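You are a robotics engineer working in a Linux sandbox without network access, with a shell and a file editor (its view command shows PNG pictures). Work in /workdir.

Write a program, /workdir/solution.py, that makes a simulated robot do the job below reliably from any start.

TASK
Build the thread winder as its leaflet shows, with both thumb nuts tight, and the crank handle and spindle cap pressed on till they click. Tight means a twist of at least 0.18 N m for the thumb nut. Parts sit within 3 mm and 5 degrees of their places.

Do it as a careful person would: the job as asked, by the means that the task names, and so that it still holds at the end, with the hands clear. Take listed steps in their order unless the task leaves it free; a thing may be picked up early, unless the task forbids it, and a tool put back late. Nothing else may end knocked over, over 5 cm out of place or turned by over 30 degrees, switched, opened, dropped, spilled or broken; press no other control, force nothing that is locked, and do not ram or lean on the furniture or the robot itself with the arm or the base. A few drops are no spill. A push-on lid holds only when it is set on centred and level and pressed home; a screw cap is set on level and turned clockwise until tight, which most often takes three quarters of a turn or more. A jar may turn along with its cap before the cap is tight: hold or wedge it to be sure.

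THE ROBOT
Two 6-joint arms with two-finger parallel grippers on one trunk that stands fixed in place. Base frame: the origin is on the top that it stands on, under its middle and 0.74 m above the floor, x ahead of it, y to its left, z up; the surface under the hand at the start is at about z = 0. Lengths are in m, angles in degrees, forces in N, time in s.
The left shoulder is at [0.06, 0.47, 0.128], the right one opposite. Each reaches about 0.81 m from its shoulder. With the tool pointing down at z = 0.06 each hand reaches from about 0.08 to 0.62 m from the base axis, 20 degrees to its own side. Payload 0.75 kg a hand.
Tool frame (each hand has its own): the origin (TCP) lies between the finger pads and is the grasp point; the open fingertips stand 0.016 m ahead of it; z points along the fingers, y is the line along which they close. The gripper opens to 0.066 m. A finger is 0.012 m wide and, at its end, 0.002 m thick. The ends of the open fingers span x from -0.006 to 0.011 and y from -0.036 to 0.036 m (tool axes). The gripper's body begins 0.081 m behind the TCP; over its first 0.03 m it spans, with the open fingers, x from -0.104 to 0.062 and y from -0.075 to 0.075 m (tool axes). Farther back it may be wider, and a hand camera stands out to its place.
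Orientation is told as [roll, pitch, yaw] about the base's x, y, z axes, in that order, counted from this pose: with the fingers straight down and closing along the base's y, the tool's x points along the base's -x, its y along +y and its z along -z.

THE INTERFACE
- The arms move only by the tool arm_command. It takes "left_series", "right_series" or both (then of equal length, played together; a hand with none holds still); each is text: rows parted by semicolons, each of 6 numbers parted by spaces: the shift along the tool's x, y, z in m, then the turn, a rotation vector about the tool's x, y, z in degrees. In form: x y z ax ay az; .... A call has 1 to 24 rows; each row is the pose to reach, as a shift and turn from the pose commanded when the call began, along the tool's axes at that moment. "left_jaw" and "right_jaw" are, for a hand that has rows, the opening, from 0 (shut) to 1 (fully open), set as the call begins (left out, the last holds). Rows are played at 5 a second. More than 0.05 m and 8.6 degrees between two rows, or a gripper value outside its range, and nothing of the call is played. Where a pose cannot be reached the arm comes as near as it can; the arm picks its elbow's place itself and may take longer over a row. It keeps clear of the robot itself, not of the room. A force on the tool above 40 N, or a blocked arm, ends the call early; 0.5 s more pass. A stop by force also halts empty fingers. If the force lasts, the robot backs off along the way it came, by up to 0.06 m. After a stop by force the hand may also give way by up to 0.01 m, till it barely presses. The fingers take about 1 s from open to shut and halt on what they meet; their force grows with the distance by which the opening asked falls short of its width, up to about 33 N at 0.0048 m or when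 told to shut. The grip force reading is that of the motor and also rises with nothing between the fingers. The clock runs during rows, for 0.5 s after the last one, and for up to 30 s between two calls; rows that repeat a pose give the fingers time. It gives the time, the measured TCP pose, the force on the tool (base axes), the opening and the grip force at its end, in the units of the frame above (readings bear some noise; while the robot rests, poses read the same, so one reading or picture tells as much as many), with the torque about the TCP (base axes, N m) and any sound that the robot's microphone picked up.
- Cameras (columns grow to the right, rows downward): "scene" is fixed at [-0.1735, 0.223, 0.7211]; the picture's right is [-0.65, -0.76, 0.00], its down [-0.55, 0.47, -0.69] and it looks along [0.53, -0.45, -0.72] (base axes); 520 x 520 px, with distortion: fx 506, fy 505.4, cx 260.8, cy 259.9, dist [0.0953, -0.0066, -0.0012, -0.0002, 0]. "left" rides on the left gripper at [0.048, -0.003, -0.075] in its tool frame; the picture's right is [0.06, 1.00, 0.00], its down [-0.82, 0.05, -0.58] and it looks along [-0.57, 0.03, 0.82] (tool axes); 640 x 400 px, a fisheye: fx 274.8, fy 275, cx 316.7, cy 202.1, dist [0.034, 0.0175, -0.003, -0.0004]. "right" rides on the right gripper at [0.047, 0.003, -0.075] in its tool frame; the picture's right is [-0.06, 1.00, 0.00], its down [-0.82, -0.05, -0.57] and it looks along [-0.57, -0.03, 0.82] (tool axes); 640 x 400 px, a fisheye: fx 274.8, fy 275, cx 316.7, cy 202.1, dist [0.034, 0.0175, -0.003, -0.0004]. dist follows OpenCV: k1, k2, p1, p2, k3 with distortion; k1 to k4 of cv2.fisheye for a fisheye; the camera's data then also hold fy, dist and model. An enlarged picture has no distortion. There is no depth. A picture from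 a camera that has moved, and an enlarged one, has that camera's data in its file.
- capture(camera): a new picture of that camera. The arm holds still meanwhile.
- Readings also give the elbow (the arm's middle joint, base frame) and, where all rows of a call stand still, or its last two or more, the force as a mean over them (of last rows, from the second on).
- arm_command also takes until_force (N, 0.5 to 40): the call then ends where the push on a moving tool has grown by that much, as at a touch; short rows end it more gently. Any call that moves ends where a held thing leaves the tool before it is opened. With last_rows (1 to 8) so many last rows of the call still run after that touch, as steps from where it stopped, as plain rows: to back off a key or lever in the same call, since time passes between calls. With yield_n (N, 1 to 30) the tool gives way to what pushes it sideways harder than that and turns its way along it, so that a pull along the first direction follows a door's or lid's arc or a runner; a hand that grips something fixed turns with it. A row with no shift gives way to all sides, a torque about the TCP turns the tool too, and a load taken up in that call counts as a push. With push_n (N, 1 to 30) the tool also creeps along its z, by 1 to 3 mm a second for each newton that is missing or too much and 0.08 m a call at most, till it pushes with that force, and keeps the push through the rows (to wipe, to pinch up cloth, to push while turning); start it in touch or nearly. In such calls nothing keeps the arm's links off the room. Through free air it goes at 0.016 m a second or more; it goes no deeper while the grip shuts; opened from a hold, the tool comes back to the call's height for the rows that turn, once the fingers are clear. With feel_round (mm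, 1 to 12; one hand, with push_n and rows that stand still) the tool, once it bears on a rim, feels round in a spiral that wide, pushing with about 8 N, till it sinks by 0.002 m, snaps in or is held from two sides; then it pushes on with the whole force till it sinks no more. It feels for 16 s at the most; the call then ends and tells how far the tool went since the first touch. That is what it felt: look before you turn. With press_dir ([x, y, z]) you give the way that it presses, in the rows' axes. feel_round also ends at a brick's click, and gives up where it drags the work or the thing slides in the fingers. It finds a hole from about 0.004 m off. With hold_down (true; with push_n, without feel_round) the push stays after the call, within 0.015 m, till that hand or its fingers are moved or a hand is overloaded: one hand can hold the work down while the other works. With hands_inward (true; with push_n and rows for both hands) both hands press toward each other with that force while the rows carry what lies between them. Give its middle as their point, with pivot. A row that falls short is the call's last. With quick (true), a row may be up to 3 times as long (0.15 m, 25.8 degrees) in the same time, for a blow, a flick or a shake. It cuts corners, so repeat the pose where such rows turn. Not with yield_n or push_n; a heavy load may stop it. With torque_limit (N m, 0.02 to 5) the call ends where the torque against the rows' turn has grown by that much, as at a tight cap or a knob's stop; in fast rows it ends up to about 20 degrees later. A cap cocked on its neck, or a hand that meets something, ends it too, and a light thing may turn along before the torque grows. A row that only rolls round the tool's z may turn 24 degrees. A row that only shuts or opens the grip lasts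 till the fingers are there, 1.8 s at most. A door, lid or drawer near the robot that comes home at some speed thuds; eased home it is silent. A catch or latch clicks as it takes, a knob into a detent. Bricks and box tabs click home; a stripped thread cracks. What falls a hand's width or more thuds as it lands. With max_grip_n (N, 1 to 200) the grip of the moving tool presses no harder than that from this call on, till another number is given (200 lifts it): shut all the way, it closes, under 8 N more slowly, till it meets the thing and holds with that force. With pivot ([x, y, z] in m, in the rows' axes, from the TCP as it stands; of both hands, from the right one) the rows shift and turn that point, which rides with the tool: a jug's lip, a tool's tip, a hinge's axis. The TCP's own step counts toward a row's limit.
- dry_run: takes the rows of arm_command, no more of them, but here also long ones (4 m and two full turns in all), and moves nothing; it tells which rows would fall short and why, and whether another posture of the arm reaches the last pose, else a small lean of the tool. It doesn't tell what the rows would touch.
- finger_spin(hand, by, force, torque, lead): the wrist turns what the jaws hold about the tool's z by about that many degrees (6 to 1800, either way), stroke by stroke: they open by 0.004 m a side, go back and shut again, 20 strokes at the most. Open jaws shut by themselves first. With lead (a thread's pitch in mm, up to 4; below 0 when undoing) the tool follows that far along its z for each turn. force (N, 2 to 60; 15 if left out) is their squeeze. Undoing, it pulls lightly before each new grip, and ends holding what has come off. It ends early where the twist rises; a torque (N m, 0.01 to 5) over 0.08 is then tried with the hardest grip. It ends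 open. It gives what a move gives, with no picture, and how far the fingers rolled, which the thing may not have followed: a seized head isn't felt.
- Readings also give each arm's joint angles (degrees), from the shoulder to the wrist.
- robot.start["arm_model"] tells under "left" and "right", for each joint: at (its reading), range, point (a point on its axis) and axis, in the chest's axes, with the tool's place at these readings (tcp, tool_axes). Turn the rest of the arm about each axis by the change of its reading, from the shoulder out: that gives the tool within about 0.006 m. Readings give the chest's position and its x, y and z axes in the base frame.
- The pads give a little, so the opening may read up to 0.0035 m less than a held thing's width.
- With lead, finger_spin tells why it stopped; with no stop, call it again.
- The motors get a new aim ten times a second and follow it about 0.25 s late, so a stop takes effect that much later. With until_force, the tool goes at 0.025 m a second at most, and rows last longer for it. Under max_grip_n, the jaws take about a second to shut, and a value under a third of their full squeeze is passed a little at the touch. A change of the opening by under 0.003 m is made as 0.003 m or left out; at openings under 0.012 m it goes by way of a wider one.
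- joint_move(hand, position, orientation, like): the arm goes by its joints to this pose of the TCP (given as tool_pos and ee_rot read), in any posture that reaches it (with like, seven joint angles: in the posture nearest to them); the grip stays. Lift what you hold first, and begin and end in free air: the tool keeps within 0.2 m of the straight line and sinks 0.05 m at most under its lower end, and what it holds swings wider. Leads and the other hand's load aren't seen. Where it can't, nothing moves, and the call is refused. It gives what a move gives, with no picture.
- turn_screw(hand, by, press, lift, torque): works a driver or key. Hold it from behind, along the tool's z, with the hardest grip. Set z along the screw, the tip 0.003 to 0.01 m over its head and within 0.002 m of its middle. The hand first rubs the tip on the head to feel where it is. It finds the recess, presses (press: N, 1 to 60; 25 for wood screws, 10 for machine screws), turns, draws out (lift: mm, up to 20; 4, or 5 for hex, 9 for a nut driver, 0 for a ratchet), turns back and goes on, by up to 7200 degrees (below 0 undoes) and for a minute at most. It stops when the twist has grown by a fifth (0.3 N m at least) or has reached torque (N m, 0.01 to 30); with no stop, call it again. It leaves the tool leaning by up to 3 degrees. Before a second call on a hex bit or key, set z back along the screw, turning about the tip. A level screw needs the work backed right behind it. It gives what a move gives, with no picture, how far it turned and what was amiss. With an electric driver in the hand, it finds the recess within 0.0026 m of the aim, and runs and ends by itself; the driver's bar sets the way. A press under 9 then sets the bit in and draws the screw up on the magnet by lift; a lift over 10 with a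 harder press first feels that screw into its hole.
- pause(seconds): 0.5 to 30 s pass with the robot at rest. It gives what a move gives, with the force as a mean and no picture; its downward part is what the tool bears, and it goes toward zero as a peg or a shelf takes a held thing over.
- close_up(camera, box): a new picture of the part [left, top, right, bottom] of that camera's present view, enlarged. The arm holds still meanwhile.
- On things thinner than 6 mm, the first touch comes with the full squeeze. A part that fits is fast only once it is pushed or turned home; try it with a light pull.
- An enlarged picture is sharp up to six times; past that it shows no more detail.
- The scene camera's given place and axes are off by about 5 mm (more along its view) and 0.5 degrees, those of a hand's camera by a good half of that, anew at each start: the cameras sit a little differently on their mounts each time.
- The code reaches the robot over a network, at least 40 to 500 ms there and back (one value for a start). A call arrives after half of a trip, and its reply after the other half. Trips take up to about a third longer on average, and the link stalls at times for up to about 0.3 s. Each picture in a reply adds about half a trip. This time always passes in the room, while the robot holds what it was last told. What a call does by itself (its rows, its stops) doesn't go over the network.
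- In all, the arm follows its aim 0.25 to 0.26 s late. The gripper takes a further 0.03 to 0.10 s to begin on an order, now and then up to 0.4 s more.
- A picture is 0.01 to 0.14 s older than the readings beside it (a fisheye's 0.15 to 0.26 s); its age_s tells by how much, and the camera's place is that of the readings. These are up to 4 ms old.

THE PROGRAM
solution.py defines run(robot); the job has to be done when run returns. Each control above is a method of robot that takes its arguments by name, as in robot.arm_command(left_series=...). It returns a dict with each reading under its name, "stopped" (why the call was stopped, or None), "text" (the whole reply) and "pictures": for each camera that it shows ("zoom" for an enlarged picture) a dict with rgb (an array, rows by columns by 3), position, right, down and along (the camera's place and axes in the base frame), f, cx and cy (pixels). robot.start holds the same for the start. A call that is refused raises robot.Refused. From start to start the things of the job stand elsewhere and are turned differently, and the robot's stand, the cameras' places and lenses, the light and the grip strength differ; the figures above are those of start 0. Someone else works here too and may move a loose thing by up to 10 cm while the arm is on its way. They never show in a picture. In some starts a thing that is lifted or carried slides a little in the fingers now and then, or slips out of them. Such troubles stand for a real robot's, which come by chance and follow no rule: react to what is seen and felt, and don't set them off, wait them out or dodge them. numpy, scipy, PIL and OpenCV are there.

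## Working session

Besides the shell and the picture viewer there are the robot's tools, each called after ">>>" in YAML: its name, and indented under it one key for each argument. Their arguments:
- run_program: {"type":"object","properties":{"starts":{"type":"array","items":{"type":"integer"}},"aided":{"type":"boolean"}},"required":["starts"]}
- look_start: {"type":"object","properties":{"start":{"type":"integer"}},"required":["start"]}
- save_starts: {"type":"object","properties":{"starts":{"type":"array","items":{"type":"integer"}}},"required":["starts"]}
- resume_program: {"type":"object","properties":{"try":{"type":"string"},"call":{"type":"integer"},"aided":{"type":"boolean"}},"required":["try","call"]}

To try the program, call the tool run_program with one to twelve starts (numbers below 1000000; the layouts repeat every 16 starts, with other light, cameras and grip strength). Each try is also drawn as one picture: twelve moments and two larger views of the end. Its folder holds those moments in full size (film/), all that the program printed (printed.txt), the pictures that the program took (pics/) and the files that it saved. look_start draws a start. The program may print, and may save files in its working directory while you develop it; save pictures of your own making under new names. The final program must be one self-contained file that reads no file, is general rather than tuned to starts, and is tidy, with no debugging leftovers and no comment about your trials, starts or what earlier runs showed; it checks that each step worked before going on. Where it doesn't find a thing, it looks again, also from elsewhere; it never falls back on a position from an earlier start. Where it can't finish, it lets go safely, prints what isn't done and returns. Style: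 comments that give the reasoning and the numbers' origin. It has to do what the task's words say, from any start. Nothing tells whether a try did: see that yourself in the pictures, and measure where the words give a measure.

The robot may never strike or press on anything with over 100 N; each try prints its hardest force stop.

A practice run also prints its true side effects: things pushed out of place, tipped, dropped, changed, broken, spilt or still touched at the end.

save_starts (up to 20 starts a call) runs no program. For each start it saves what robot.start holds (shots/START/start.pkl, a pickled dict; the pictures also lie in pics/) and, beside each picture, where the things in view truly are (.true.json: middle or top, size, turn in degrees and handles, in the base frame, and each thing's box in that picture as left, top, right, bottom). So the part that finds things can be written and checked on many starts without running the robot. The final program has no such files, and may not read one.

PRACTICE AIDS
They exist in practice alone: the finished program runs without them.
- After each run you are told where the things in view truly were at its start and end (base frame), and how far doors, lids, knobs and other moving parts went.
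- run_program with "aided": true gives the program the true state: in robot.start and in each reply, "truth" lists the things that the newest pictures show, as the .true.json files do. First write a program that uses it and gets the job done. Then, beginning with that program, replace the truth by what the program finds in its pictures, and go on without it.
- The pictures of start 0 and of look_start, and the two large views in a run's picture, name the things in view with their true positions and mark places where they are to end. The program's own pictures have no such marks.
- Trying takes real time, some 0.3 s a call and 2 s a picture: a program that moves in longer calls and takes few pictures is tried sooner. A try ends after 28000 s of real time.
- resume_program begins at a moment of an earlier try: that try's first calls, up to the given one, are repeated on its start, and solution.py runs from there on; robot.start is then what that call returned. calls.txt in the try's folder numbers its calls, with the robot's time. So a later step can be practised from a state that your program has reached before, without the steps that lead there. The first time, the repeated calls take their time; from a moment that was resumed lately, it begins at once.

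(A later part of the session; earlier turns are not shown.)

```bash
cd /workdir; cat src/f_hand.py src/g_plan.py
```

```text
class Hand:
    """The right arm, steered joint by joint, and its camera.

    A joint rests anywhere within the slack of its friction around its aim plus a sag. So each move
    aims past the goal by that slack, and its last row goes back to the middle, where nothing creeps.
    The sag changes with posture and load, and is learnt from where the joints come to rest.
    """

    SLACK = DEG * np.array([0.3, 0.6, 0.42, 0.15, 0.15, 0.2])  # half the gap between rests from either side
    SAG = DEG * np.array([0, 1.0, 0.55, 0, 0, 0])  # the middle of that gap, on average over the table
    STIFFNESS = 1000 * np.array([70, 115, 130, 70, 22, 22])  # N mm a radian, from pressing on the table

    def __init__(self, robot):
        self.robot, self.kinematics = robot, Kinematics(robot.start, "right")
        self.clicks = 0
        self.take(robot.start)
        self.forget_aim()
        self.lens = View(robot.start["pictures"]["right"])
        self.calibration = Calibration(self.kinematics, inv(self.kinematics.forward(self.read)[0]) @ self.lens.pose)

    def take(self, reply):
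        """The tool's pose is read more finely than the joints are, so they are worked back from it."""
        axes = Rotation.from_euler("xyz", reply["right_ee_rot"], degrees=True).as_matrix() @ DOWN
        rough = DEG * np.array(reply["right_joint angles"])[JOINTS]
        fine = self.kinematics.solve(frame(axes, 1000 * np.array(reply["right_tool_pos"])), rough)
        self.read = rough if fine is None else fine
        self.reply, self.gap = reply, 1000 * reply["right_finger_gap"]
        self.twist = -axes[:, 2] @ reply["right_torque"]  # N m against a clockwise roll
        self.clicks += "snap" in str(reply.get("heard"))
        return reply

    def forget_aim(self):
        """Rows count from the robot's own aim, which no reading tells; stops and many grips shift it."""
        self.sag = self.SAG
        self.aim, self.aim_known = self.read - self.sag, False

    @property
    def joints(self):
        return self.read + self.calibration.offsets

    @property
    def pose(self):
        return self.kinematics.forward(self.joints)[0]

    def reach(self, goal, near=None, margin=DEG):
        """Joint angles for the pose, or None.

        Plans keep off the joints' ends, and 7 mm short of a straight arm; but a joint that is already
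        near its end may stay there.
        """
        ends = self.kinematics.limits + self.calibration.offsets
        low, high = ends + margin * np.array([[3, 3, 17, 3, 3, 3], [-3, -3, -3, -3, -8, -3]])
        if near is None:
            dx, dy, _ = apply(goal, (0, 0, -200)) - self.kinematics.points[0]
            bearing = np.arctan2(dy, dx)
            near = np.array([bearing, 0.5, 1.1, 0, 1.6, wrap(bearing - yaw_of(goal @ frame(DOWN)))])
        else:
            low, high = np.clip([np.minimum(low, near - DEG), np.maximum(high, near + DEG)], *ends)
        joints = self.kinematics.solve(goal, near)
        return joints if joints is not None and (joints > low).all() and (joints < high).all() else None

    def play(self, aims, pace=40, **options):
        """Plays joint aims as rows, with more rows between them where a step would be too long."""
        forward, rows, last = self.kinematics.forward, [], self.aim
        for aim in aims:
            speeds = np.array([forward(joints)[1] @ (aim - last) for joints in np.linspace(last, aim, 5)])
            count = int(np.linalg.norm(speeds.reshape(-1, 2, 3) / [[pace], [7.4 * DEG]], axis=2).max()) + 1
            rows += list(np.linspace(last, aim, count + 1)[1:])
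            last = aim
        for part in np.array_split(rows, (len(rows) + 23) // 24):
            back = inv(forward(self.aim)[0])
            steps = [untwist(back @ forward(aim)[0]) / np.repeat([1000, DEG], 3) for aim in part]
            self.take(self.robot.arm_command(right_series="; ".join(" ".join(f"{v:.6f}" for v in s) for s in steps), **options))
            self.aim = part[-1]
            log("      play", len(part), "t", self.reply["time_s"], "F", self.reply["right_contact_force"], "gap %.1f" % self.gap, "off", (self.read - self.aim - self.sag) / DEG, self.reply["stopped"] or "", *extra(self.reply))  # dev
            if self.reply["stopped"] or "out of reach" in self.reply["text"]:
                self.forget_aim()
                return False
        return True

    def swing(self, pose):
        """Goes by the joints to a pose as it is read; the aim is then known for certain."""
        angles = Rotation.from_matrix(pose[:3, :3] @ DOWN).as_euler("xyz", degrees=True)
        self.take(self.robot.joint_move(hand="right", position=list(pose[:3, 3] / 1000), orientation=list(angles),
                                        like=self.reply["right_joint angles"]))
        aim = self.kinematics.solve(pose, self.read)
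        self.aim, self.aim_known = self.read - self.sag if aim is None else aim, True
        self.rest()

    def follow(self, path, learn=True, **options):
        """Moves through the joint angles of the path."""
        aims, last = [], self.joints
        for joints in path:
            way = np.sign(joints - last) * (abs(joints - last) > 0.06 * DEG)
            middle = joints - self.calibration.offsets - self.sag
            aims.append(middle + way * self.SLACK)
            last = joints
        done = self.play(aims + [aims[-1], middle], **options)
        miss = path[-1] - self.joints
        if done and learn and abs(miss).max() < 2 * DEG:
            self.sag = self.sag - 0.3 * miss * abs(way)
        return done

    def through(self, poses):
        path = [self.joints]
        for pose in poses:
            path.append(self.reach(pose, path[-1], 0))
            if path[-1] is None:
                raise Trouble("a pose on the way is out of reach")
        return path[1:]

    def line(self, goal, step=12, **options):
        """Moves the tool straight to the pose."""
        start = self.pose
        change = untwist(inv(start) @ goal)
        shares = np.linspace(0, 1, int(max(norm(change[:3]) / step, norm(change[3:]) / (7 * DEG))) + 2)[1:]
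        return self.follow(self.through([start @ twist(share * change) for share in shares]), **options)

    def error(self, goal, points):
        """How far the worst of these points of the tool is from its place; height counts a third."""
        return np.linalg.norm((apply(self.pose, points) - apply(goal, points)) * (1, 1, 1 / 3), axis=1).max()

    def settle(self, goal, points, within, tries=5, learn=True):
        """Moves to the pose again and again, until the points lie within that of their places; gives the error.

        In free air a large error shrinks by a third each time. If it stays, something is in the way.
        """
        going, errors = self.line(goal, learn=learn), [np.inf, self.error(goal, points)]
        for _ in range(tries):
            if not going or errors[-1] < within or errors[-1] > 0.9 * errors[-2] > 3.2:
                break
            going = self.line(goal)
            errors.append(self.error(goal, points))
        log("    settle", np.array(errors[1:]), "sag", self.sag / DEG)  # dev
        return errors[-1]

    def press(self, goal, force):
        """Aims at the pose with a downward force on top; aiming deeper instead would push sideways too."""
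        joints = self.through([goal])[0]
        aim = joints - self.calibration.offsets - self.sag - force * self.kinematics.forward(joints)[1][2] / self.STIFFNESS
        return self.play([aim, aim], pace=3)

    def jaws(self, gap, **options):
        self.play([self.aim], right_jaw=min(gap / 66, 1), **options)
        return self.gap

    def roll(self, poses, gap):
        """Sets the fingers and gives them 0.6 s, then rolls through the poses; the wrist stays wound up."""
        path = self.through(poses)
        way = np.sign(path[-1][5] - self.joints[5]) * np.eye(6)[5]
        aims = [joints - self.calibration.offsets - self.sag + way * self.SLACK for joints in path]
        if gap is None:
            return self.play(aims)
        return self.play([self.aim] * 3 + aims, right_jaw=gap / 66)

    def rest(self):
        self.take(self.robot.pause(seconds=0.5))

    def box(self, points, least=90):
        """A square part of the camera's picture that holds the points."""
        self.lens.pose = self.pose @ self.calibration.mount
        pixels = self.lens.project(np.asarray(points))
        half = np.clip(np.ptp(pixels, axis=0).max() / 2 + 8, least, 180)
        middle = np.clip((pixels.min(0) + pixels.max(0)) / 2, np.array([60, 0]) + half, np.array([580, 400]) - half)
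        return [int(v) for v in np.r_[middle - half, middle + half]]

    def look(self, *boxes):
        """Enlarged pictures (the whole one for None); taken again if a joint slipped meanwhile."""
        for _ in range(3):
            before = self.pose
            views = [View(self.robot.close_up(camera="right", box=box)["pictures"]["zoom"] if box else
                          self.robot.capture(camera="right")["pictures"]["right"]) for box in boxes]
            self.rest()
            if self.error(before, [(0, 0, 60)]) < 0.5:
                break
            log("    look again", self.error(before, [(0, 0, 60)]))  # dev
        for view in views:
            view.pose = self.pose @ self.calibration.mount
            view.fingers = [moved(solid, self.pose) for solid in finger_shape(self.gap).solids]
        return views


# ---------------------------------------------------------------- planning

PAD = 4.5  # the middle of the pads lies this far off the tool's axis, toward the camera
BODY = [corners((-104, 62), (-75, 75), (-81, -111)),  # as the robot's data give it
        corners((30, 68), (-22, 22), (-62, -100)),  # the camera
        corners((-55, 55), (-55, 55), (-111, -245))]  # the wrist


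class Room:
    """Tells how far the gripper, and what it holds, stay from the things, the table and the robot itself.

    The robot's own limits are from dry runs: the first joint stops at 76.7 degrees and the elbow at
    161, a slim outline of the gripper is kept out of an eight-sided block about the arm's foot, and
    the camera's mast stands at the origin.
    """

    MAST = np.array([(0, 0, z, 50) for z in range(0, 400, 15)])

    def __init__(self, hand, things, gap, load=()):
        self.hand, self.bulk = hand, np.concatenate([thing.bulk() for thing in things] + [self.MAST])
        solids = finger_shape(gap).solids + [hull(box) for box in BODY] + list(load)
        self.planes, self.starts = np.concatenate(solids), np.cumsum([0] + [len(solid) for solid in solids[:-1]])
        self.outline = corners((-25, 31), (-68, 68), [-83]) + corners((-102, -60, 50), (-21, 21), [-81])
        for back in range(0, 91, 15):
            side = gap / 2 - 1 + 0.3 * back
            self.outline += corners((2.8 - 0.36 * back, 2.8 + 0.28 * back), (-side, side), [16 - back])

    def own(self, joints):
        """The robot goes by the aim, not by where the arm truly is."""
        kinematics, aim = self.hand.kinematics, joints - self.hand.calibration.offsets - self.hand.sag
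        x, y, z = abs(apply(kinematics.forward(aim)[0], self.outline) - kinematics.points[0] * (1, 1, 0)).T
        foot = np.max([x - 114, y - 103, (x + y) / np.sqrt(2) - 120, z - 92.4], axis=0).min()
        return min(foot, 400 * (76.3 * DEG - aim[0]), 200 * (160.5 * DEG - aim[2]))

    def at(self, joints, floor=-np.inf):
        """What lies wholly under the floor does not count."""
        tool = self.hand.kinematics.forward(joints)[0]
        near = (self.bulk[:, 2] > floor) & (np.hypot(*(self.bulk[:, :2] - tool[:2, 3]).T) < 260)
        points = apply(inv(tool), self.bulk[near, :3])
        distances = np.maximum.reduceat(points @ self.planes[:, :3].T + self.planes[:, 3], self.starts, axis=1)
        things = (distances.min(1) - self.bulk[near, 3]).min(initial=99)
        return min(things, apply(tool, np.concatenate(BODY))[:, 2].min(), self.own(joints))

    def ease(self, floor, tool, *aways):
        """The room on the straight ways between the poses: 14 mm are plenty, and under 2 mm is a risk."""
        joints = self.hand.reach(tool)
        ends = [None if joints is None else self.hand.reach(away, joints) for away in aways]
        if any(end is None for end in ends):
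            return -99
        steps = [joints] + [step for end in ends for step in np.linspace(end, joints, 3, False)]
        # A wrist near the end of its roll and a nearly straight elbow leave little for corrections.
        roll, elbow = abs(joints[5]) / DEG, min(step[2] for step in steps) / DEG
        strain = 0.005 * roll + 0.1 * max(0, roll - 150) + 0.5 * max(0, roll - 164) + 0.15 * max(0, 35 - elbow)
        room = min(14, *[self.at(step, floor) for step in steps])
        return room - 3 * max(0, 2 - room) - strain


def posed(x, y, z, pitch=0, yaw=0):
    """A pose of the tool, with the angles in degrees."""
    return frame(rot([0, 0, yaw * DEG]) @ rot([0, pitch * DEG, 0]) @ DOWN, (x, y, z))


def lifted(pose, by):
    return flat(z=by) @ pose


def backed(tool, by):
    return tool @ flat(z=-by)


class Grasp:
    """The tool's pose on a part; a positive pitch leans the body toward the camera's side."""

    def __init__(self, kind, grip, yaw, pitch):
        axes = rot([0, 0, yaw]) @ rot([0, -pitch, 0]) @ DOWN
        depth = np.clip((kind.height - grip.tips) / 2, 3, 8)
        tool = frame(axes, (grip.x, 0, 0) - axes @ (PAD, 0, 16 - depth))
        self.tool = lifted(tool, grip.tips - apply(tool, [(0, 0, 16), (11, 0, 16)])[:, 2].min())
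        self.grip, self.hover = grip, max(45, kind.height - grip.tips + 15)

    def ease(self, room, part, rise):
        """The room for coming at the part in that pose along the tool, and for lifting it."""
        tool = part @ self.tool
        return room.ease(part[2, 3] + self.grip.tips - 1, tool, backed(tool, self.hover), *[lifted(tool, rise)][:rise > 0])


class Tipping:
    """A grasp on a fallen part, and the pose in which to set that down again.

    Leaning by 40 degrees one way or by 50 the other, the gripper's body stays 6 mm over the table; from
    the one lean to the other the part tips by a quarter turn. Where there is no room to come at it so,
    it is first moved, as it lies, to a spot that has the room.
    """

    LEANS = ((40, 0), (-50, 180))  # pitch, and yaw from the way that the part points
    SPOTS = corners(range(160, 441, 40), range(-540, -19, 40), [0])  # where the parts are laid out

    def __init__(self, hand, thing, others):
        kind, quarters = thing.kind, thing.quarters
        self.grip, self.hover = kind.grips[0], 45
        middle, room = apply(thing.pose, kind.falls[0] * UP), Room(hand, others, self.grip.opening)
        x, y, _ = thing.pose[:3, 2 if quarters == 1 else 0]
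        headings = np.arctan2(y, x) / DEG + np.arange(0, 360, 360 if quarters == 1 else self.grip.across)

        def tool(at, pitch, yaw):
            return posed(*at, pitch, yaw) @ flat(-5.5, 0, -12.5)

        def ease(room, *where):
            return room.ease(-np.inf, tool(*where), backed(tool(*where), self.hover), lifted(tool(*where), 25))

        def best_lean(leans, at, headings):
            return max((ease(room, at, pitch, h + yaw), pitch, h + yaw) for pitch, yaw in leans for h in headings)

        first, pitch, yaw = best_lean(self.LEANS, middle, headings)
        tips = first > 2
        if not tips:
            first, pitch, yaw = best_lean([(p, y) for p in (0, 15, -15, 30, -30) for y in (0, 180)], middle, headings)
        self.tool = inv(thing.pose) @ tool(middle, pitch, yaw)
        loaded = Room(hand, others, self.grip.width + 10, [moved(solid, inv(self.tool)) for solid in kind.shape.solids])
        best, then = -70, -10 - pitch if tips else pitch
        # The nearest spots come first, of those that leave the part 40 mm to roll.
        spots = [(norm(spot - middle) + 1e3 * (np.hypot(*(room.bulk[:, :2] - spot[:2]).T).min() < 40), spot) for spot in self.SPOTS]
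        for _, spot in sorted(spots):
            at = spot + kind.falls[quarters - tips] * UP
            for turn in range(0, 360, 30):
                score = ease(loaded, at, then, yaw + turn)
                if score > best and not tips:
                    score = min(score, best_lean(self.LEANS, at, headings[:1] + turn)[0])
                if score > best:
                    best, self.end = score, tool(at, then, yaw + turn) @ inv(self.tool)
                    note = (*at, then, yaw + turn)  # dev
            if best > 4:
                break
        log("  tipping", kind.name, "quarters", quarters, "tips", tips, "first %.1f" % first, pitch, "%.0f" % yaw, "best %.1f" % best, np.array(note), "from", middle)  # dev
        if min(first, best) < -3:
            raise Trouble(f"there is no room to stand the {kind.name} up")


def raised(hand, joints, level):
    """The same pose at that height, drawn in toward the shoulder as far as the reach asks."""
    pose = hand.kinematics.forward(joints)[0]
    inward = np.r_[unit((hand.kinematics.points[0] - pose[:3, 3])[:2]), 0]
    for shift in range(0, 240, 12):
        found = hand.reach(frame(at=shift * inward + UP * max(level - pose[2, 3], 0)) @ pose, joints)
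        if found is not None:
            return found
    return joints


def between(a, b, step=2.5 * DEG):
    """Joint angles from a to b; the wrist's joints swing things less than the arm's do."""
    return np.linspace(a, b, int(abs((b - a) * (1, 1, 1, 0.4, 0.4, 0.4)).max() / step) + 2)[1:]


def route(hand, room, goal, least=0):
    """Up, across and down to the goal's joint angles, no higher than it takes to pass with room to spare."""
    start, ways = hand.joints, []
    low = min(hand.kinematics.forward(joints)[0][2, 3] for joints in (start, goal))
    ends = room.at(start), room.at(goal)
    for rise in [r for r in (0, 20, 45, 75, 110, 150) if r >= least]:
        way = [start, raised(hand, start, low + rise), raised(hand, goal, low + rise), goal]
        steps = np.concatenate([between(a, b) for a, b in zip(way[:-1], way[1:])])
        places = np.array([hand.kinematics.forward(joints)[0][:3, 3] for joints in (start, *steps, goal)])
        # 18 mm are wanted on the way, and less only close to an end that has less itself.
        wanted = np.min([0.8 * end + 0.15 * np.linalg.norm(places[1:-1] - place, axis=1)
                         for end, place in zip(ends, places[[0, -1]])], axis=0)
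        ways.append((min(np.array([room.at(joints) for joints in steps]) - np.minimum(wanted, 18)), way))
        if ways[-1][0] >= 0:
            break
    spare, way = max(ways, key=lambda w: w[0])
    log("    route rise", rise, "spare %.1f" % spare, "ends", np.array(ends))  # dev
    return way[1:]
```

```bash
cd /workdir; cat src/h_build.py src/i_run.py
```

```text
# ---------------------------------------------------------------- the job

class Place:
    """Where a part goes: on which host, where its underside ends and first meets the pin, and at what turn.

    snug is where it first fits closely; proud is how far it stays over its seat until it is fastened.
    """

    def __init__(self, name, host, xy, seat, entry, yaw=None, snug=None, proud=0.0):
        self.kind, self.host, self.xy, self.seat, self.entry = KINDS[name], host, xy, seat, entry
        self.snug, self.proud = snug or entry, proud
        self.yaw = None if yaw is None else yaw * DEG
        self.thing, self.end = None, self.yaw or 0.0  # the part, once it is on or over its pin, and its turn
        self.sits, self.clicked, self.turned = False, False, 0
        self.highest = proud + 5  # seen from above, a seated part measures up to 3.5 too high


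def on_pin(name, seat, yaw=None, pin=None, proud=0.0):
    x, y, _, tip = PINS[pin or name]
    return Place(name, "base", (x, y), seat, tip, yaw, proud=proud)


def leaflet_steps():
    """The gears' turns put a tooth of the white gear into a gap on either side."""
    return [on_pin("red gear", 17.8, 7.5), on_pin("green gear", 17.8, 15), on_pin("white gear", 17.8, 0),
            on_pin("sleeve", 16, pin="stud A"), on_pin("sleeve", 16, pin="stud B"),
            Place("bridge", "base", (-39.55, 0.35), 33.1, 116.8, 0, snug=58.8),
            on_pin("thumb nut", 40.6, pin="stud A", proud=5.6), on_pin("thumb nut", 40.6, pin="stud B", proud=5.6),
            Place("core", "green gear", (0, 0), 26, 99), Place("crank", "red gear", (0, 0), 41, 52, 0, proud=2.0),
            Place("cap", "green gear", (0, 0), 89.5, 99, proud=2.0),
            on_pin("tension disc", 16), on_pin("tension disc", 25), on_pin("thread guide", 16, 0), on_pin("spool", 16)]


NUDGES = [(0, 0, 0), (0, 0, 0), (1, 0, 1), (-1, 0, -1), (0, 1, 1), (0, -1, -1)]
FINGERS, WIDE = [190, 90, 450, 350], [140, 0, 500, 360]  # parts of the picture: the fingers, and all that is sharp
# From this height the open fingers leave a strip of table free that is 210 wide; the strips cover the arm's reach.
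LOOKOUTS = [(270, -220, 270, 15), (330, -220, 250, -10), (270, -35, 235, 10), (270, -420, 270, 15), (280, -560, 270, 10)]
# Turned and shifted, so that the fingers and the tall parts hide other places.
MORE_LOOKOUTS = [(280, -520, 260, 10, -50), (300, -360, 260, 10, 50), (300, -140, 260, 10, -50), (250, -60, 250, 0, 50)]


class Builder:
    def __init__(self, robot):
        self.hand, self.things, self.misses = Hand(robot), [], []
        self.fallen = set()  # the kinds of which a part may have tumbled
        self.held = None  # the thing in the fingers; with it go its grasp, its pose in the tool and its home
        self.grasp = self.hold = self.home = None

    def named(self, name):
        return [thing for thing in self.things if thing.kind.name == name]

    @property
    def base(self):
        return self.named("base")[0]

    def others(self, thing=None):
        return [other for other in self.things if other is not thing and other is not self.held]

    def seat(self, place, yaw):
        """The part's pose in its place; the yaw counts from the base's x."""
        host = self.named(place.host)[0].pose
        return host @ flat(*place.xy, place.seat, yaw - yaw_of(inv(self.base.pose) @ host))

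    # ---- looking

    def screens(self, thing, views):
        """The solids that may stand between the camera and the thing."""
        points = thing.bulk()[::3, :3]
        return [solid for other in self.things if other is not thing for solid in other.solids()
                if any(hidden(points, view.pose[:3, 3], solid, 6).any() for view in views)]

    def fit(self, thing, views, doubt, least=0.45, guesses=()):
        """The thing's pose. A true fit matches 0.6 to 0.9 of the edges; with less, it is sought more widely."""
        screens, best = self.screens(thing, views), Fit(None)
        for pose, wider in [(thing.pose, 1), (thing.pose, 4)] + [(guess, 2) for guess in guesses]:
            fit = locate(thing.kind.shape, pose, views, doubt * wider, screens, tries=1 + wider)
            if fit.share > best.share + 0.1:
                best = fit
                log("    fit", thing.kind.name, wider, "share %.2f n %d" % (fit.share, fit.count), "moved", vec(inv(thing.pose) @ fit.pose), "sd", np.sqrt(np.diag(inv(fit.information / 8 + np.diag(doubt ** -2)))) / np.repeat([1, DEG], 3))  # dev
            if best.share > 0.6:
                break
        snap(thing.kind.name, views, [(thing.kind.shape, thing.pose if best.pose is None else best.pose, screens)])  # dev
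        if best.share < least:
            self.misses.append(Thing(thing.kind, thing.pose))
            raise Trouble(f"the {thing.kind.name} is not where it should be")
        return best.pose

    def measure(self, thing, views, doubt, least):
        """Fits the thing at any turn; of the turns that look alike, the one nearest to its old turn is kept."""
        kind, before = thing.kind, thing.pose
        if 0 < kind.period < 2 * np.pi:
            thing.pose = identify(kind, before, views, self.screens(thing, views), doubt[0], 0.5).pose
        pose = self.fit(thing, views, doubt, least)
        turn = yaw_of(inv(before) @ pose)
        thing.pose = pose @ flat(yaw=(wrap(turn, kind.period) if kind.period else 0) - turn)

    def shift_base(self, pose):
        change = pose @ inv(self.base.pose)
        for thing in self.things:
            if thing.fitted:
                thing.pose = change @ thing.pose

    def find_base(self, views, shift, tilt):
        """The best fit at the likeliest patches; glare can take the base's colour away."""
        kind = KINDS["base"]
        found = patches(kind, views, 0.25)[:2] + patches(kind, views, 0.25, any_colour=True)[:1]
        fits = [identify(kind, pose, views, (), shift, tilt) for _, pose in found]
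        log("  base", np.array([f.share for f in fits]))  # dev
        return max(fits, key=lambda fit: fit.share, default=Fit(None))

    def find_mount(self):
        """The camera sits up to 12 mm off its stated place; the fingers, whose shape is known, tell where."""
        hand, calibration = self.hand, self.hand.calibration
        for lookout in LOOKOUTS:
            hand.swing(posed(*lookout))
            view = hand.look(FINGERS)[0]
            view.pose, view.fingers = calibration.mount, []
            fit = locate(finger_shape(hand.gap), np.eye(4), [view], spread(4.5, 0.7, 0.7), enough=0.9, tries=5)
            log("  fingers", fit.share, vec(fit.pose))  # dev
            if fit.share > 0.82:  # a true fit matches over 0.93 of the edges, a false one under 0.7
                calibration.mount = calibration.finger_mount = inv(fit.pose) @ calibration.mount
                return
        raise Trouble("the hand's camera does not show the fingers")

    def calibrate(self):
        """Finds the base, and calibrates the arm on views of it from all sides."""
        hand, calibration = self.hand, self.hand.calibration
        self.find_mount()
        for lookout in LOOKOUTS + MORE_LOOKOUTS:
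            hand.swing(posed(*lookout))
            views = hand.look(None)
            fit = self.find_base(views, 8, 3)
            if fit.share > 0.63:  # a true fit matches over 0.75, one with the ends swapped under 0.56
                break
        else:
            raise Trouble("the base is nowhere to be seen")
        calibration.bases.append(fit.pose)
        calibration.add(hand.read, views[0].pose, fit)
        x, y = calibration.bases[-1][:2, 3]
        for lookout in ((x - 20, y, 150), (x, y + 50, 150, 0, -90), (x, y - 50, 150, 0, 90), (x, y + 60, 150, 20, -60),
                        (x + 20, y - 200, 270, 15)):
            hand.swing(posed(*lookout))
            views = hand.look(None)
            fit = locate(KINDS["base"].shape, calibration.bases[-1], views, spread(6, 2, 2), tries=4)
            log("  calib share %.2f" % fit.share, vec(inv(calibration.bases[-1]) @ fit.pose))  # dev
            if fit.share > 0.55:
                calibration.add(hand.read, views[0].pose, fit)
        if len(calibration.sightings) < 4:
            raise Trouble("too few views of the base could be used")
        self.things = [Thing(KINDS["base"], calibration.bases[-1], True)]
        log("  offsets", calibration.offsets / DEG, "mount", vec(inv(calibration.finger_mount) @ calibration.mount))  # dev

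    def survey(self, thorough=False):
        """Finds the base and all loose things anew; what is missing is sought from further lookouts, then by shape alone."""
        hand, views = self.hand, []
        for lookouts in [LOOKOUTS + MORE_LOOKOUTS] if thorough else [LOOKOUTS, MORE_LOOKOUTS]:
            for pose in [posed(*lookout) for lookout in lookouts]:
                if hand.reach(pose) is not None:
                    self.travel(pose, 66, 150 * (hand.pose[2, 3] < 200))
                    views += hand.look(WIDE)
            try:
                self.shift_base(self.fit(self.base, views, spread(2, 0.1, 1, 1)))
            except Trouble:
                fit = self.find_base(views, 2.5, 0.3)
                if fit.share > 0.35:
                    self.shift_base(fit.pose)
            known = [thing for thing in self.things if thing.fitted or not thing.kind.count]
            self.things = recognise(views, known, self.misses, self.fallen)
            missing = [kind.name for kind in KINDS.values() if len(self.named(kind.name)) < kind.count]
            log("  survey: missing", missing, [(t.kind.name, *t.pose[:2, 3].round().tolist()) for t in self.things if not t.fitted])  # dev
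            if not missing:
                return
        self.things = recognise(views, self.things, self.misses, self.fallen, any_colour=True)

    # ---- moving

    def load(self):
        return [moved(solid, self.hold) for solid in self.held.kind.shape.solids] if self.held else []

    def check_hold(self):
        slidelog(self)  # dev
        if self.held and self.hand.gap < self.grasp.grip.width - 5:
            lost, self.held = self.held, None
            self.things.remove(lost)
            if lost.kind.falls:
                self.fallen.add(lost.kind)
            raise Trouble(f"the {lost.kind.name} slipped out of the fingers")

    def travel(self, goal, gap=None, rise=0):
        """Takes the tool to the pose, over whatever is in the way."""
        hand = self.hand
        joints = hand.reach(goal)
        if joints is None:
            raise Trouble("a pose is out of reach")
        if not hand.aim_known:
            hand.swing(hand.kinematics.forward(hand.aim)[0])
        way = route(hand, Room(hand, self.others(), max(hand.gap, gap or 0), self.load()), joints, rise)
        # The arm trails its aim; a corner that is given twice is not cut.
        arrived = hand.follow([way[0], way[0], way[1], way[1], way[2]], **({"right_jaw": gap / 66} if gap else {}))
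        self.check_hold()
        if not arrived:
            raise Trouble("the arm was stopped on its way")

    # ---- taking a part

    def choose(self, thing, place):
        """The grasp, and the part's turn in its place, that leave the most room at both ends."""
        kind, others = thing.kind, self.others(thing)
        best = (-70, None, None)
        for grip in kind.grips:
            taking, leaving = Room(self.hand, others, grip.opening), Room(self.hand, others, grip.width + 8)
            turns = np.arange(0, 360, grip.across) * DEG
            ends = turns if place.yaw is None else place.yaw + np.arange(0, 2 * np.pi, kind.period)
            if place.thing:  # on its pin it is turned no farther than it has to be
                now = yaw_of(inv(self.base.pose) @ thing.pose)
                ends = [min(ends, key=lambda end: abs(wrap(end - now)))]
            for pitch in (0, 8, -8, 15, -15, 22, -22, 30, -30, 38, -38, 45):
                cost, known = 0.25 * abs(pitch) + grip.cost, {}
                if best[0] > 13 - cost:
                    break
                for turn in turns:
                    grasp = Grasp(kind, grip, turn, pitch * DEG)
                    first = grasp.ease(taking, thing.pose, 0)
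                    for end in ends if first - cost > best[0] - 1 else ():
                        key = round(wrap(turn + end) / (5 * DEG))
                        if key not in known:
                            known[key] = grasp.ease(leaving, self.seat(place, end), place.entry - place.seat + 14)
                        score = min(first, known[key]) + 0.05 * (first + known[key] - 28) - cost
                        if score > best[0]:
                            best = (score, grasp, end)
                            note = (kind.grips.index(grip), pitch, turn / DEG, end / DEG, first, known[key])  # dev
        if best[1] is None:
            raise Trouble(f"the {kind.name} is out of reach")
        log("  choose", kind.name, "score %.1f" % best[0], "grip,pitch,turn,end,src,dst", np.array(note), "at", thing.pose[:3, 3])  # dev
        self.note = note  # dev
        return best[1:]

    def approach(self, thing, place):
        """Hovers over the part and measures it; if it lies otherwise than was thought, the grasp is chosen anew."""
        hand, kind = self.hand, thing.kind
        for _ in range(3):
            grasp, end = self.choose(thing, place)
            planned = thing.pose @ grasp.tool
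            self.travel(backed(planned, grasp.hover), grasp.grip.opening)
            views = hand.look(hand.box(thing.bulk()[:, :3]))
            self.measure(thing, views, spread(3, 0.5, 3 * bool(kind.period), 2), 0.5)
            change = untwist(inv(planned) @ thing.pose @ grasp.tool)
            if norm(change[:3]) < 7 and norm(change[3:]) < 8 * DEG:
                break
        return grasp, end

    def close_on(self, thing, grasp):
        """Shuts the fingers on the part and gives its pose in the tool."""
        hand, goal = self.hand, thing.pose @ grasp.tool
        hand.line(backed(goal, grasp.hover))
        if hand.settle(goal, [(0, 0, 10)], 1.0, 8) > 3:
            hand.line(backed(goal, grasp.hover), learn=False)
            raise Trouble(f"the fingers do not get at the {thing.kind.name}")
        hand.jaws(0)
        log("  gripped", hand.gap, hand.reply["right_grasp_force"])  # dev
        if abs(hand.gap - grasp.grip.width + 1.2) > 3:  # the pads give by 1.2
            raise Trouble(f"the fingers missed the {thing.kind.name}")
        hold = inv(hand.pose) @ thing.pose
        hold[1, 3] -= apply(hold, (grasp.grip.x, 0, 0))[1]  # the fingers have centred it
        return hold

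    def let_go(self, gap, back):
        """Opens the fingers and draws them back along the tool; if the arm cannot do that, it takes them up and away."""
        hand = self.hand
        hand.jaws(gap)
        if hand.reach(backed(hand.pose, back), hand.joints, DEG / 2) is None:
            self.travel(posed(*LOOKOUTS[0]), rise=150)
        else:
< truncated lines 274-357 >
...frame(rot([0, swing * DEG, 0]), (0, 0, slide)) @ inv(pads) @ thing.pose for _, swing, slide in slides[1:]]
        thing.pose = self.fit(thing, views, spread(1, 1.5, 3 * bool(thing.kind.period), 0.8), 0.45, guesses)
        self.hold = inv(hand.pose) @ thing.pose

    def has_slid(self):
        """Whether the part has moved in the fingers; if not, the pose that was measured without load stands."""
        hand, before = self.hand, self.hold
        self.held.pose = hand.pose @ before
        self.measure_hold(hand.look(hand.box(self.held.bulk()[:, :3])))
        pads = flat(PAD, 0, 10)
        change = inv(pads) @ self.hold @ inv(before) @ pads
        log("    slid?", self.held.kind.name, vec(change))  # dev
        if norm(change[:3, 3]) > 1.8 or tilt_of(change) > 6 * DEG:
            return True
        self.hold = before
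        return False

    def sight(self, place, end, tried):
        """Measures the part in the fingers and its place, from a little beside that."""
        hand, thing, host = self.hand, self.held, self.named(place.host)[0]
        entry = lifted(self.seat(place, end), place.entry - place.seat)
        tried.append(self.vantage(lifted(entry, 14) @ inv(self.hold), host, entry, tried))
        self.travel(tried[-1])
        thing.pose = hand.pose @ self.hold
        views = hand.look(None, hand.box(np.r_[thing.bulk()[:, :3], [entry[:3, 3]]]))
        self.check_hold()
        self.measure_hold(views[1:])
        self.shift_base(self.fit(self.base, views, spread(2, 0.3, 0.7, 1.5)))
        if host is not self.base:
            host.pose = self.fit(host, views, spread(0.3, 0.7, 2, 0.2), 0.3)
        # A part that has swung in the fingers turns the gripper, perhaps against a tall neighbour.
        seat, room = self.seat(place, end), Room(hand, self.others(), hand.gap)
        planned, now = [room.ease(seat[2, 3] + self.grasp.grip.tips, seat @ tool, entry @ tool)
                        for tool in (self.grasp.tool, inv(self.hold))]
        log("    room now %.1f planned %.1f" % (now, planned))  # dev
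        if now < min(planned, 2) - 16:
            raise Trouble(f"the {thing.kind.name} has shifted too far in the fingers")

    def insert(self, place, end):
        """Lowers the part in short steps; where it is held up, it is lifted a little and tried a bit aside.

        Every move lands about 0.6 mm off and the pins' chamfers catch 1.5 mm, so now and then one misses.
        Each mm that the tool lags behind presses with about 3 N, and from 12 N on the fingers may slide.
        """
        hand, name = self.hand, place.kind.name
        seat, until = self.seat(place, end), place.proud - 2
        points = apply(self.hold, [(-100, 0, 0), (100, 0, 0)] if name == "bridge" else [(0, 0, 0)])
        turn = {"bridge": 0.4, "white gear": 3}.get(name, 0) * DEG
        top = height = place.snug - place.seat
        hand.line(lifted(seat, place.entry - place.seat + 12) @ inv(self.hold))
        for x, y, yaw in NUDGES:
            def goal(level):
                return seat @ flat(x, y, level, yaw * turn) @ inv(self.hold)

            free, height = height >= top - 1, height + 3
            hand.settle(goal(height), points, 0.55, 5 if free else 0, free)
            while True:
                height = max(height - 4.5, until)
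                hand.line(goal(height), learn=False)
                self.check_hold()
                now = (inv(seat) @ hand.pose @ self.hold)[:3, 3]
                log("    down %.1f" % height, vec(inv(seat) @ hand.pose @ self.hold))  # dev
                aside = now[2] > top - 1 and np.hypot(*(now[:2] - (x, y))) > 2.2
                lag = now[2] - height if now[2] > until + 4.5 else 0
                if lag > 3 and self.has_slid():
                    return False
                if lag > 3.8 or aside:
                    break
                if height == until:
                    return True
            height = now[2]
        return False

    def draw_off(self, place):
        self.hand.line(lifted(self.seat(place, place.end), place.entry - place.seat + 12) @ inv(self.hold))
        place.thing = None

    def release(self):
        self.held.pose, self.held = self.hand.pose @ self.hold, None
        self.let_go(self.grasp.grip.width + 10, self.grasp.hover)

    def is_down(self, place, end):
        """Whether the part itself went down, and not only the fingers along it."""
        hand, thing = self.hand, self.held
        thing.pose = hand.pose @ self.hold
        self.measure_hold(hand.look(hand.box(thing.bulk()[:, :3])))
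        off = inv(self.seat(place, end)) @ thing.pose
        log("  down", vec(off))  # dev
        return off[2, 3] < place.proud + 4

    def inspect(self, place):
        """Measures the part on its pin from where the hand is; gives how far it is over its seat."""
        thing, kind = place.thing, place.kind
        views = self.hand.look(None, self.hand.box(thing.bulk()[:, :3]))
        self.shift_base(self.fit(self.base, views, spread(2, 0.3, 0.7, 1.5)))
        seat = self.seat(place, yaw_of(inv(self.base.pose) @ thing.pose))
        thing.pose = lifted(seat, (inv(seat) @ thing.pose)[2, 3])
        self.measure(thing, views[1:], spread(0.7, 1, 3 * bool(kind.period), 3), 0.4)
        log("  placed", kind.name, vec(inv(self.seat(place, place.end)) @ thing.pose))  # dev
        off = (inv(seat) @ thing.pose)[:3, 3]
        if off[2] < -4.5 or np.hypot(*off[:2]) > 6:  # the fit has found something else
            raise Trouble(f"the {kind.name} is not on its pin")
        return off[2]

    def set(self, place):
        """Fetches a part and lets it down into its place; one that sits badly there is taken up again."""
        hand, name = self.hand, place.kind.name
        loose = [thing for thing in self.named(name) if not thing.fitted]
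        if not (place.thing or loose):
            raise Trouble(f"no {name} is to be seen")
        thing = place.thing or min(loose, key=lambda other: other.pose[0, 3])
        if place.kind in self.fallen and not place.thing:
            self.stand_up(thing, place)
        grasp, end = self.approach(thing, place)
        if place.thing and self.inspect(place) < place.highest:
            return
        over = (inv(self.seat(place, end)) @ thing.pose)[2, 3]
        lift, place.thing = place.entry - place.seat - over + 12 if place.thing else 20, None
        self.pick(thing, grasp, lift)
        tried = []
        for _ in range(4):
            self.sight(place, end, tried)
            place.thing, place.end = thing, end
            if self.insert(place, end) and self.is_down(place, end):
                break
            self.draw_off(place)
        else:
            raise Trouble(f"the {name} does not go on")
        self.release()
        thing.fitted = True
        if self.inspect(place) > place.highest:
            raise Trouble(f"the {name} does not sit right")

    def align(self, place):
        """Turns the part on its pin until it points within 2.5 degrees of the way that the leaflet shows."""
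        hand, thing = self.hand, place.thing
        for _ in range(4):
            if abs(wrap(yaw_of(inv(self.seat(place, place.yaw)) @ thing.pose), thing.kind.period)) < 2.5 * DEG:
                return
            grasp, end = self.approach(thing, place)
            self.inspect(place)
            hold = self.close_on(thing, grasp)
            hand.settle(self.seat(place, end) @ inv(hold), [(0, 0, 10)], 0.7, 2, False)
            self.let_go(grasp.grip.width + 10, grasp.hover)
            thing.pose = self.seat(place, end)
            self.inspect(place)
        raise Trouble(f"the {thing.kind.name} does not point the right way")

    # ---- fastening

    def stroke(self, nut):
        """The tool's poses on the nut, in clockwise steps of 6 degrees, through the longest free stroke."""
        hand, grip = self.hand, nut.kind.grips[0]
        room, rolls = Room(hand, self.others(nut), grip.width + 8), []
        for yaw in np.arange(0, 360, 6) * DEG:
            tool = flat(*nut.pose[:3, 3] - 0.5 * UP) @ Grasp(nut.kind, grip, yaw, 0).tool
            joints = hand.reach(tool)
            if joints is not None and room.at(joints, nut.pose[2, 3] + 4) > 3:
                rolls.append((joints[5], tool))
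        rolls.sort(key=lambda roll: roll[0])
        runs = np.split(np.arange(len(rolls)), np.flatnonzero(np.diff([roll for roll, _ in rolls]) > 9 * DEG) + 1)
        run = max(runs, key=len)
        log("  stroke runs", [(round(rolls[r[0]][0] / DEG), round(rolls[r[-1]][0] / DEG)) for r in runs if len(r)])  # dev
        if len(run) < 4:
            raise Trouble("there is no room to turn a thumb nut")
        return [rolls[i][1] for i in run[max(len(run) - 20, 0) // 2:][:20]]

    def tighten(self, place):
        """Turns the nut stroke by stroke, at the end in single steps, until it is as tight as the fingers can make it.

        Seated, it stiffens by about 0.07 N m a step, till the fingers slide over its corners: at 0.25 to
        0.45 N m, by their strength, which the thread bears. So when five readings lie 0.14 over the wrist's
        friction on average, it gets seven more steps, which take the fingers past one more corner.
        """
        hand, nut, wide = self.hand, place.thing, place.kind.grips[0].width + 8
        nut.pose = self.seat(place, 0)
        stroke, twists, pads = self.stroke(nut), [], [(0, 0, 10)]
        self.travel(lifted(stroke[0], 30), wide)
        while len(twists) < 200:
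            level = max(place.proud - place.turned / 360, 0)  # the pitch is 1 mm
            start, poses = lifted(stroke[0], level), [lifted(tool, level - 0.3) for tool in stroke[1:]]
            if twists:
                hand.roll([lifted(tool, level) for tool in stroke[-2::-1]], wide)
            if hand.error(start, pads) > 1.5 and hand.settle(start, pads, 0.9, 3) > 4:
                raise Trouble("the fingers do not get round a thumb nut")
            # It needs six turns; whole strokes end well before that.
            steps = [poses] if place.turned + 6 * len(poses) < 5.3 * 360 else [[pose] for pose in poses]
            for step in steps:
                if not hand.roll(step, 0 if step is steps[0] else None) or abs(hand.gap - wide + 9) > 3:
                    raise Trouble("the fingers lost a thumb nut")
                place.turned += 6 * len(step)
                twists.append(hand.twist)
                log("    twist %d %.2f gap %.1f" % (place.turned, hand.twist, hand.gap), vec(inv(step[-1]) @ hand.pose))  # dev
                rise = twists - np.median(twists)
                if len(rise) > 20 and rise[-12:-7].mean() > 0.14 and rise[-7:].mean() > 0.07:
                    log("  tight", place.turned)  # dev
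                    return self.let_go(wide, 45)
        raise Trouble("a thumb nut does not get tight")

    def press_home(self, place, clicks):
        """Presses on the part's top with the shut fingertips, harder and harder, until it clicks.

        The cap takes about 5 N and may have clicked while it was set on; the crank takes 10 to 12 N.
        """
        hand, room = self.hand, Room(self.hand, self.others(), 0)
        top = flat(*apply(self.seat(place, place.end), (0, 0, 15.2)))
        tools = [top @ posed(0, 0, 0, 0, yaw) @ flat(-5.5, 0, -16) for yaw in range(0, 360, 15)]
        tool = max(tools, key=lambda tool: room.ease(top[2, 3] + 2, tool, lifted(tool, 20)))
        self.travel(lifted(tool, 15), 0.01)
        hand.settle(lifted(tool, 3), [(5.5, 0, 16)], 0.8)
        for force in (0, 6, 10, 14, 18, 22):
            going = hand.press(tool, force)
            log("    press", force, vec(inv(tool) @ hand.pose), hand.reply["right_contact_force"], extra(hand.reply))  # dev
            if force and hand.clicks > clicks or not going:
                break
        hand.press(tool, 0)
        hand.line(lifted(tool, 45), right_jaw=0.6)
        if hand.clicks == clicks:
            raise Trouble(f"the {place.kind.name} does not click")

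    # ---- the whole job

    def put_back(self, place):
        """Sets what the fingers hold down where it came from."""
        if place.thing:
            self.draw_off(place)
        self.set_down(self.home)

    def recover(self, place):
        """Gets the hand empty and clear, and takes stock.

        A part that was lost over its pin, or that is not on the table, is sought on the pin.
        """
        hand, kind = self.hand, place.kind
        if self.held:
            self.put_back(place)
        elif hand.pose[2, 3] < 150:
            self.let_go(hand.gap + 10, 45)
        if place.sits:
            return self.survey()
        stuck, place.thing = place.thing, None
        self.things = self.others(stuck)
        lost = stuck and not stuck.fitted
        if not lost:
            self.survey(True)
        if lost or len(self.named(kind.name)) < kind.count:
            seated = Thing(kind, lifted(self.seat(place, place.end), place.proud), True)
            place.thing = stuck if stuck and not lost else seated
            self.things.append(place.thing)

    def mount(self, place):
        name, clicks = place.kind.name, self.hand.clicks
        for attempt in range(7):
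            try:
                if attempt:
                    self.recover(place)
                self.hand.forget_aim()
                if not place.sits:
                    self.set(place)
                    place.sits = True
                if name == "thumb nut":
                    self.tighten(place)
                    if self.inspect(place) > 4.2:  # screwed down it measures about 1.3, just set on about 7
                        raise Trouble("a thumb nut is stiff before it is down")
                if name in ("crank", "cap") and not place.clicked:
                    self.press_home(place, clicks)
                    place.clicked = True
                    self.inspect(place)
                if name in ("crank", "thread guide"):
                    self.align(place)
                return
            except (Trouble, self.hand.robot.Refused) as trouble:
                print(f"{name}: {trouble}")
                log("  TROUBLE", place.kind.name, trouble, "call", self.hand.robot.n)  # dev
        raise Trouble(f"the {name} could not be mounted")


def run(robot):
    builder, places, done = Builder(robot), leaflet_steps(), 0
    try:
        robot.joint_move(hand="left", position=[0.2, 0.4, 0.28], orientation=[0, 0, 0])
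        builder.calibrate()
        builder.survey()
        for place in places:
            builder.mount(place)
            done += 1
    except (Trouble, robot.Refused) as trouble:
        print(f"Stopped: {trouble}. Not done: {', '.join(place.kind.name for place in places[done:])}.")
    try:
        if builder.held:
            builder.put_back(places[done])
        builder.travel(posed(*LOOKOUTS[0]), 66, 150)
    except (Trouble, robot.Refused) as trouble:
        print(f"The hand may not be clear: {trouble}.")
```

```bash
cd /workdir; sed -n 262,362p src/h_build.py; cat /tmp/t6.py; cat dev/r5.py; cat dev/r1.py; cat build.py
```

```text
            raise Trouble(f"the fingers missed the {thing.kind.name}")
        hold = inv(hand.pose) @ thing.pose
        hold[1, 3] -= apply(hold, (grasp.grip.x, 0, 0))[1]  # the fingers have centred it
        return hold

    def let_go(self, gap, back):
        """Opens the fingers and draws them back along the tool; if the arm cannot do that, it takes them up and away."""
        hand = self.hand
        hand.jaws(gap)
        if hand.reach(backed(hand.pose, back), hand.joints, DEG / 2) is None:
            self.travel(posed(*LOOKOUTS[0]), rise=150)
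        else:
            hand.line(backed(hand.pose, back))

    def pick(self, thing, grasp, lift):
        hand, kind = self.hand, thing.kind
        self.hold = self.close_on(thing, grasp)
        self.held, self.grasp = thing, grasp
        if not thing.fitted:
            self.home = thing.pose
        if kind.name == "bridge" and not thing.fitted and thing.pose[2, 3] > 5 and not self.named("rest"):
            self.things.append(Thing(KINDS["rest"], thing.pose))
        thing.fitted = False
        slidelog(self)  # dev
        away = hand.reach(lifted(hand.pose, lift), hand.joints)
        hand.line(backed(hand.pose, 25) if away is None else lifted(hand.pose, lift))
        self.check_hold()

    def set_down(self, pose, rise=0):
        goal = pose @ inv(self.hold)
        self.travel(lifted(goal, 20), rise=rise)
        self.hand.settle(lifted(goal, 5), [(0, 0, 10)], 1.5, 2)
        self.hand.line(lifted(goal, -0.5), learn=False)
        self.release()

    def stand_up(self, thing, place):
        """Looks closely at a part that may have tumbled, and tips it up until it stands.

        Between its two leans the wrist swings the fingers 75 mm lower, so the way is a high one.
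        """
        hand, kind, sure = self.hand, thing.kind, False
        for _ in range(7):
            grasp = Tipping(hand, thing, self.others(thing)) if thing.quarters else self.choose(thing, place)[0]
            self.travel(backed(thing.pose @ grasp.tool, grasp.hover), grasp.grip.opening, 150)
            views = hand.look(hand.box(thing.bulk()[:, :3]))
            takes, sure = sure and thing.quarters, True
            if not takes:
                middle = apply(thing.pose, kind.falls[0] * UP)
                thing.pose = any_way_up(kind, middle[:2], views, self.screens(thing, views)).pose
            thing.pose = self.fit(thing, views, spread(2, 1, 2), 0.5)
            if not thing.quarters:
                return
            if takes:
                grasp.aim(thing)
                self.pick(thing, grasp, 25)
                self.set_down(grasp.end, 150)
        raise Trouble(f"the {kind.name} does not stand up")

    # ---- setting it in its place

    def vantage(self, above, host, entry, tried):
        """A free pose near the one above the place, from which the host's edges fix its entry best.

        The same view would repeat the same error, so poses that were tried come last.
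        """
        hand, room = self.hand, Room(self.hand, self.others(), self.hand.gap, self.load())
        start, choices = hand.reach(above), [(9.0, above)]
        if start is None:
            raise Trouble("the place is out of reach")
        axes = rot([0, 0, yaw_of(above @ frame(DOWN))])
        own = finger_shape(hand.gap).solids + self.load()
        around = [solid for thing in self.others(host) if thing.fitted for solid in thing.solids()]
        lever, least = carried(host.pose, entry), min(10, room.at(start) - 1)
        note = None  # dev
        for shift in corners((0, 14, 28, 45), (0, -25, 25), (0, 22, 50)):
            pose = frame(at=axes @ shift) @ above
            joints = hand.reach(pose, start)
            if joints is None or min(room.at(step) for step in np.linspace(joints, start, 3, False)) < least:
                continue
            hand.lens.pose = pose @ hand.calibration.mount
            points, _, normals = outline(hand.lens, host.kind.shape, host.pose, [moved(solid, pose) for solid in own] + around)
            moves = sensitivity(hand.lens, host.pose, points, normals)
            doubt = lever @ inv(moves.T @ moves / 12 + np.diag(spread(2, 0.5, 1, 1.5) ** -2)) @ lever.T
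            # The readings drift by about 0.4 mm over 100 mm of the way back.
            stale = sum(norm((pose - other)[:3, 3]) < 20 for other in tried)
            choices.append((np.sqrt(doubt[0, 0] + doubt[1, 1]) + 0.004 * norm(shift) + 0.4 * stale, pose))
            if choices[-1][0] == min(c[0] for c in choices): note = shift  # dev
        log("    vantage", len(choices), "cost %.2f" % min(c[0] for c in choices), note)  # dev
        return min(choices, key=lambda choice: choice[0])[1]

    def measure_hold(self, views):
        """The part may have slid along the pads, or swung about them."""
        hand, thing = self.hand, self.held
        thing.pose, pads = hand.pose @ self.hold, hand.pose @ flat(PAD, 0, 10)
        slides = sorted(corners([0], (0, -12, 12, -24, 24, -36, 36), (0, 4, 8, 12, 16, 20, 24, -4)), key=lambda s: abs(s[1]) / 2 + abs(s[2]))
        guesses = [pads @ frame(rot([0, swing * DEG, 0]), (0, 0, slide)) @ inv(pads) @ thing.pose for _, swing, slide in slides[1:]]
        thing.pose = self.fit(thing, views, spread(1, 1.5, 3 * bool(thing.kind.period), 0.8), 0.45, guesses)
        self.hold = inv(hand.pose) @ thing.pose

    def has_slid(self):
        """Whether the part has moved in the fingers; if not, the pose that was measured without load stands."""
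exec(open('/workdir/dev/load.py').read())
def builder(path):
    st=pickle.load(open(path,'rb'))
    class R: start=st['start']
    b=Builder(R());b.hand.__dict__.update(st['hand']);b.hand.calibration.__dict__.update(st['cal'])
    b.things=[Thing(KINDS[n],T,f) for n,T,f in st['things']];return b
rng=np.random.default_rng(0)
for run in sorted(glob.glob('runs/049_start13[2-9]'))[:6]:
    for k,name,q in((6,'thumb nut',2),(13,'thread guide',1)):
        b=builder(f'{run}/state{k}.pkl');th=min([t for t in b.named(name) if not t.fitted],key=lambda t:t.pose[0,3]);kind=th.kind
        th.pose=kind.tipped(th.pose[:2,3]+rng.normal(size=2)*8,q,rng.uniform(0,6.28));print(run,name);t=time.time()
        try:
            for _ in range(6):
                if not th.quarters: break
                g=Tipping(b.hand,th,b.others(th));th.pose=g.end
            print('   end',vec(th.pose),'%.1f s'%(time.time()-t))
        except Trouble as e: print('   FAIL',e)
def upset(b,place,rng):
    hand,kind=b.hand,place.kind
    thing=min([t for t in b.named(kind.name) if not t.fitted],key=lambda t:t.pose[0,3])
    grasp,end=b.approach(thing,place)
    if kind.name=='thumb nut':
        tips=1 if rng.random()<0.3 else 2
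        thing.pose=kind.tipped(thing.pose[:2,3],2,yaw_of(thing.pose))
        while thing.quarters>2-tips:
            g=Tipping(hand,thing,b.others(thing));b.travel(backed(thing.pose@g.tool,45),g.grip.opening,150);b.pick(thing,g,25);b.set_down(g.end,150)
    else:
        b.pick(thing,grasp,rng.uniform(25,60));room=Room(hand,b.others(),30,b.load());c=[]
        for a in (-50,-40,40,50):
            T=hand.pose@frame(rot([0,a*DEG,0]));j=hand.reach(T,hand.joints)
            if j is not None: c.append((min(room.at(j),12)+rng.random(),T))
        hand.line(max(c,key=lambda c:c[0])[1]);hand.jaws(50);b.held=None;hand.rest()
    b.things.remove(thing);b.fallen.add(kind)
    b.travel(posed(*LOOKOUTS[0]),66,150);hand.look(None)
    log('UPSET',[(t['centre'],t.get('foot_top_z'),t['yaw']) for t in hand.robot.truth if NAMES.get(t['name'])==kind.name],'call',hand.robot.n)
    b.recover(place)
_mount=Builder.mount
def mount(self,place):
    name=place.kind.name
    if name in('thumb nut','thread guide') and place.kind not in self.fallen:
        try: upset(self,place,np.random.default_rng(int(abs(self.base.pose[0,3])*1000)))
        except Trouble as t: log('UPSET failed',t);print('upset failed',t);self.fallen.add(place.kind);self.recover(place)
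    _mount(self,place)
Builder.mount=mount
def run(robot): dev_run(robot)
def run(robot): dev_run(robot)
"""python3 build.py [dev FILE]: joins src/ into solution.py; without 'dev' the lines marked '# dev' are left out."""
import glob,sys
dev=len(sys.argv)>1
text=''.join(open(f).read() for f in sorted(glob.glob('/workdir/src/[a-z]_*.py')))
if dev: text=open('/workdir/dev/devtools.py').read()+text+open('/workdir/dev/common.py').read()+(open(sys.argv[2]).read() if len(sys.argv)>2 else '')
else: text=''.join(l for l in text.splitlines(True) if not l.rstrip().endswith('# dev')).rstrip()+'\n'
open('/workdir/solution.py','w').write(text);compile(text,'solution.py','exec')
```

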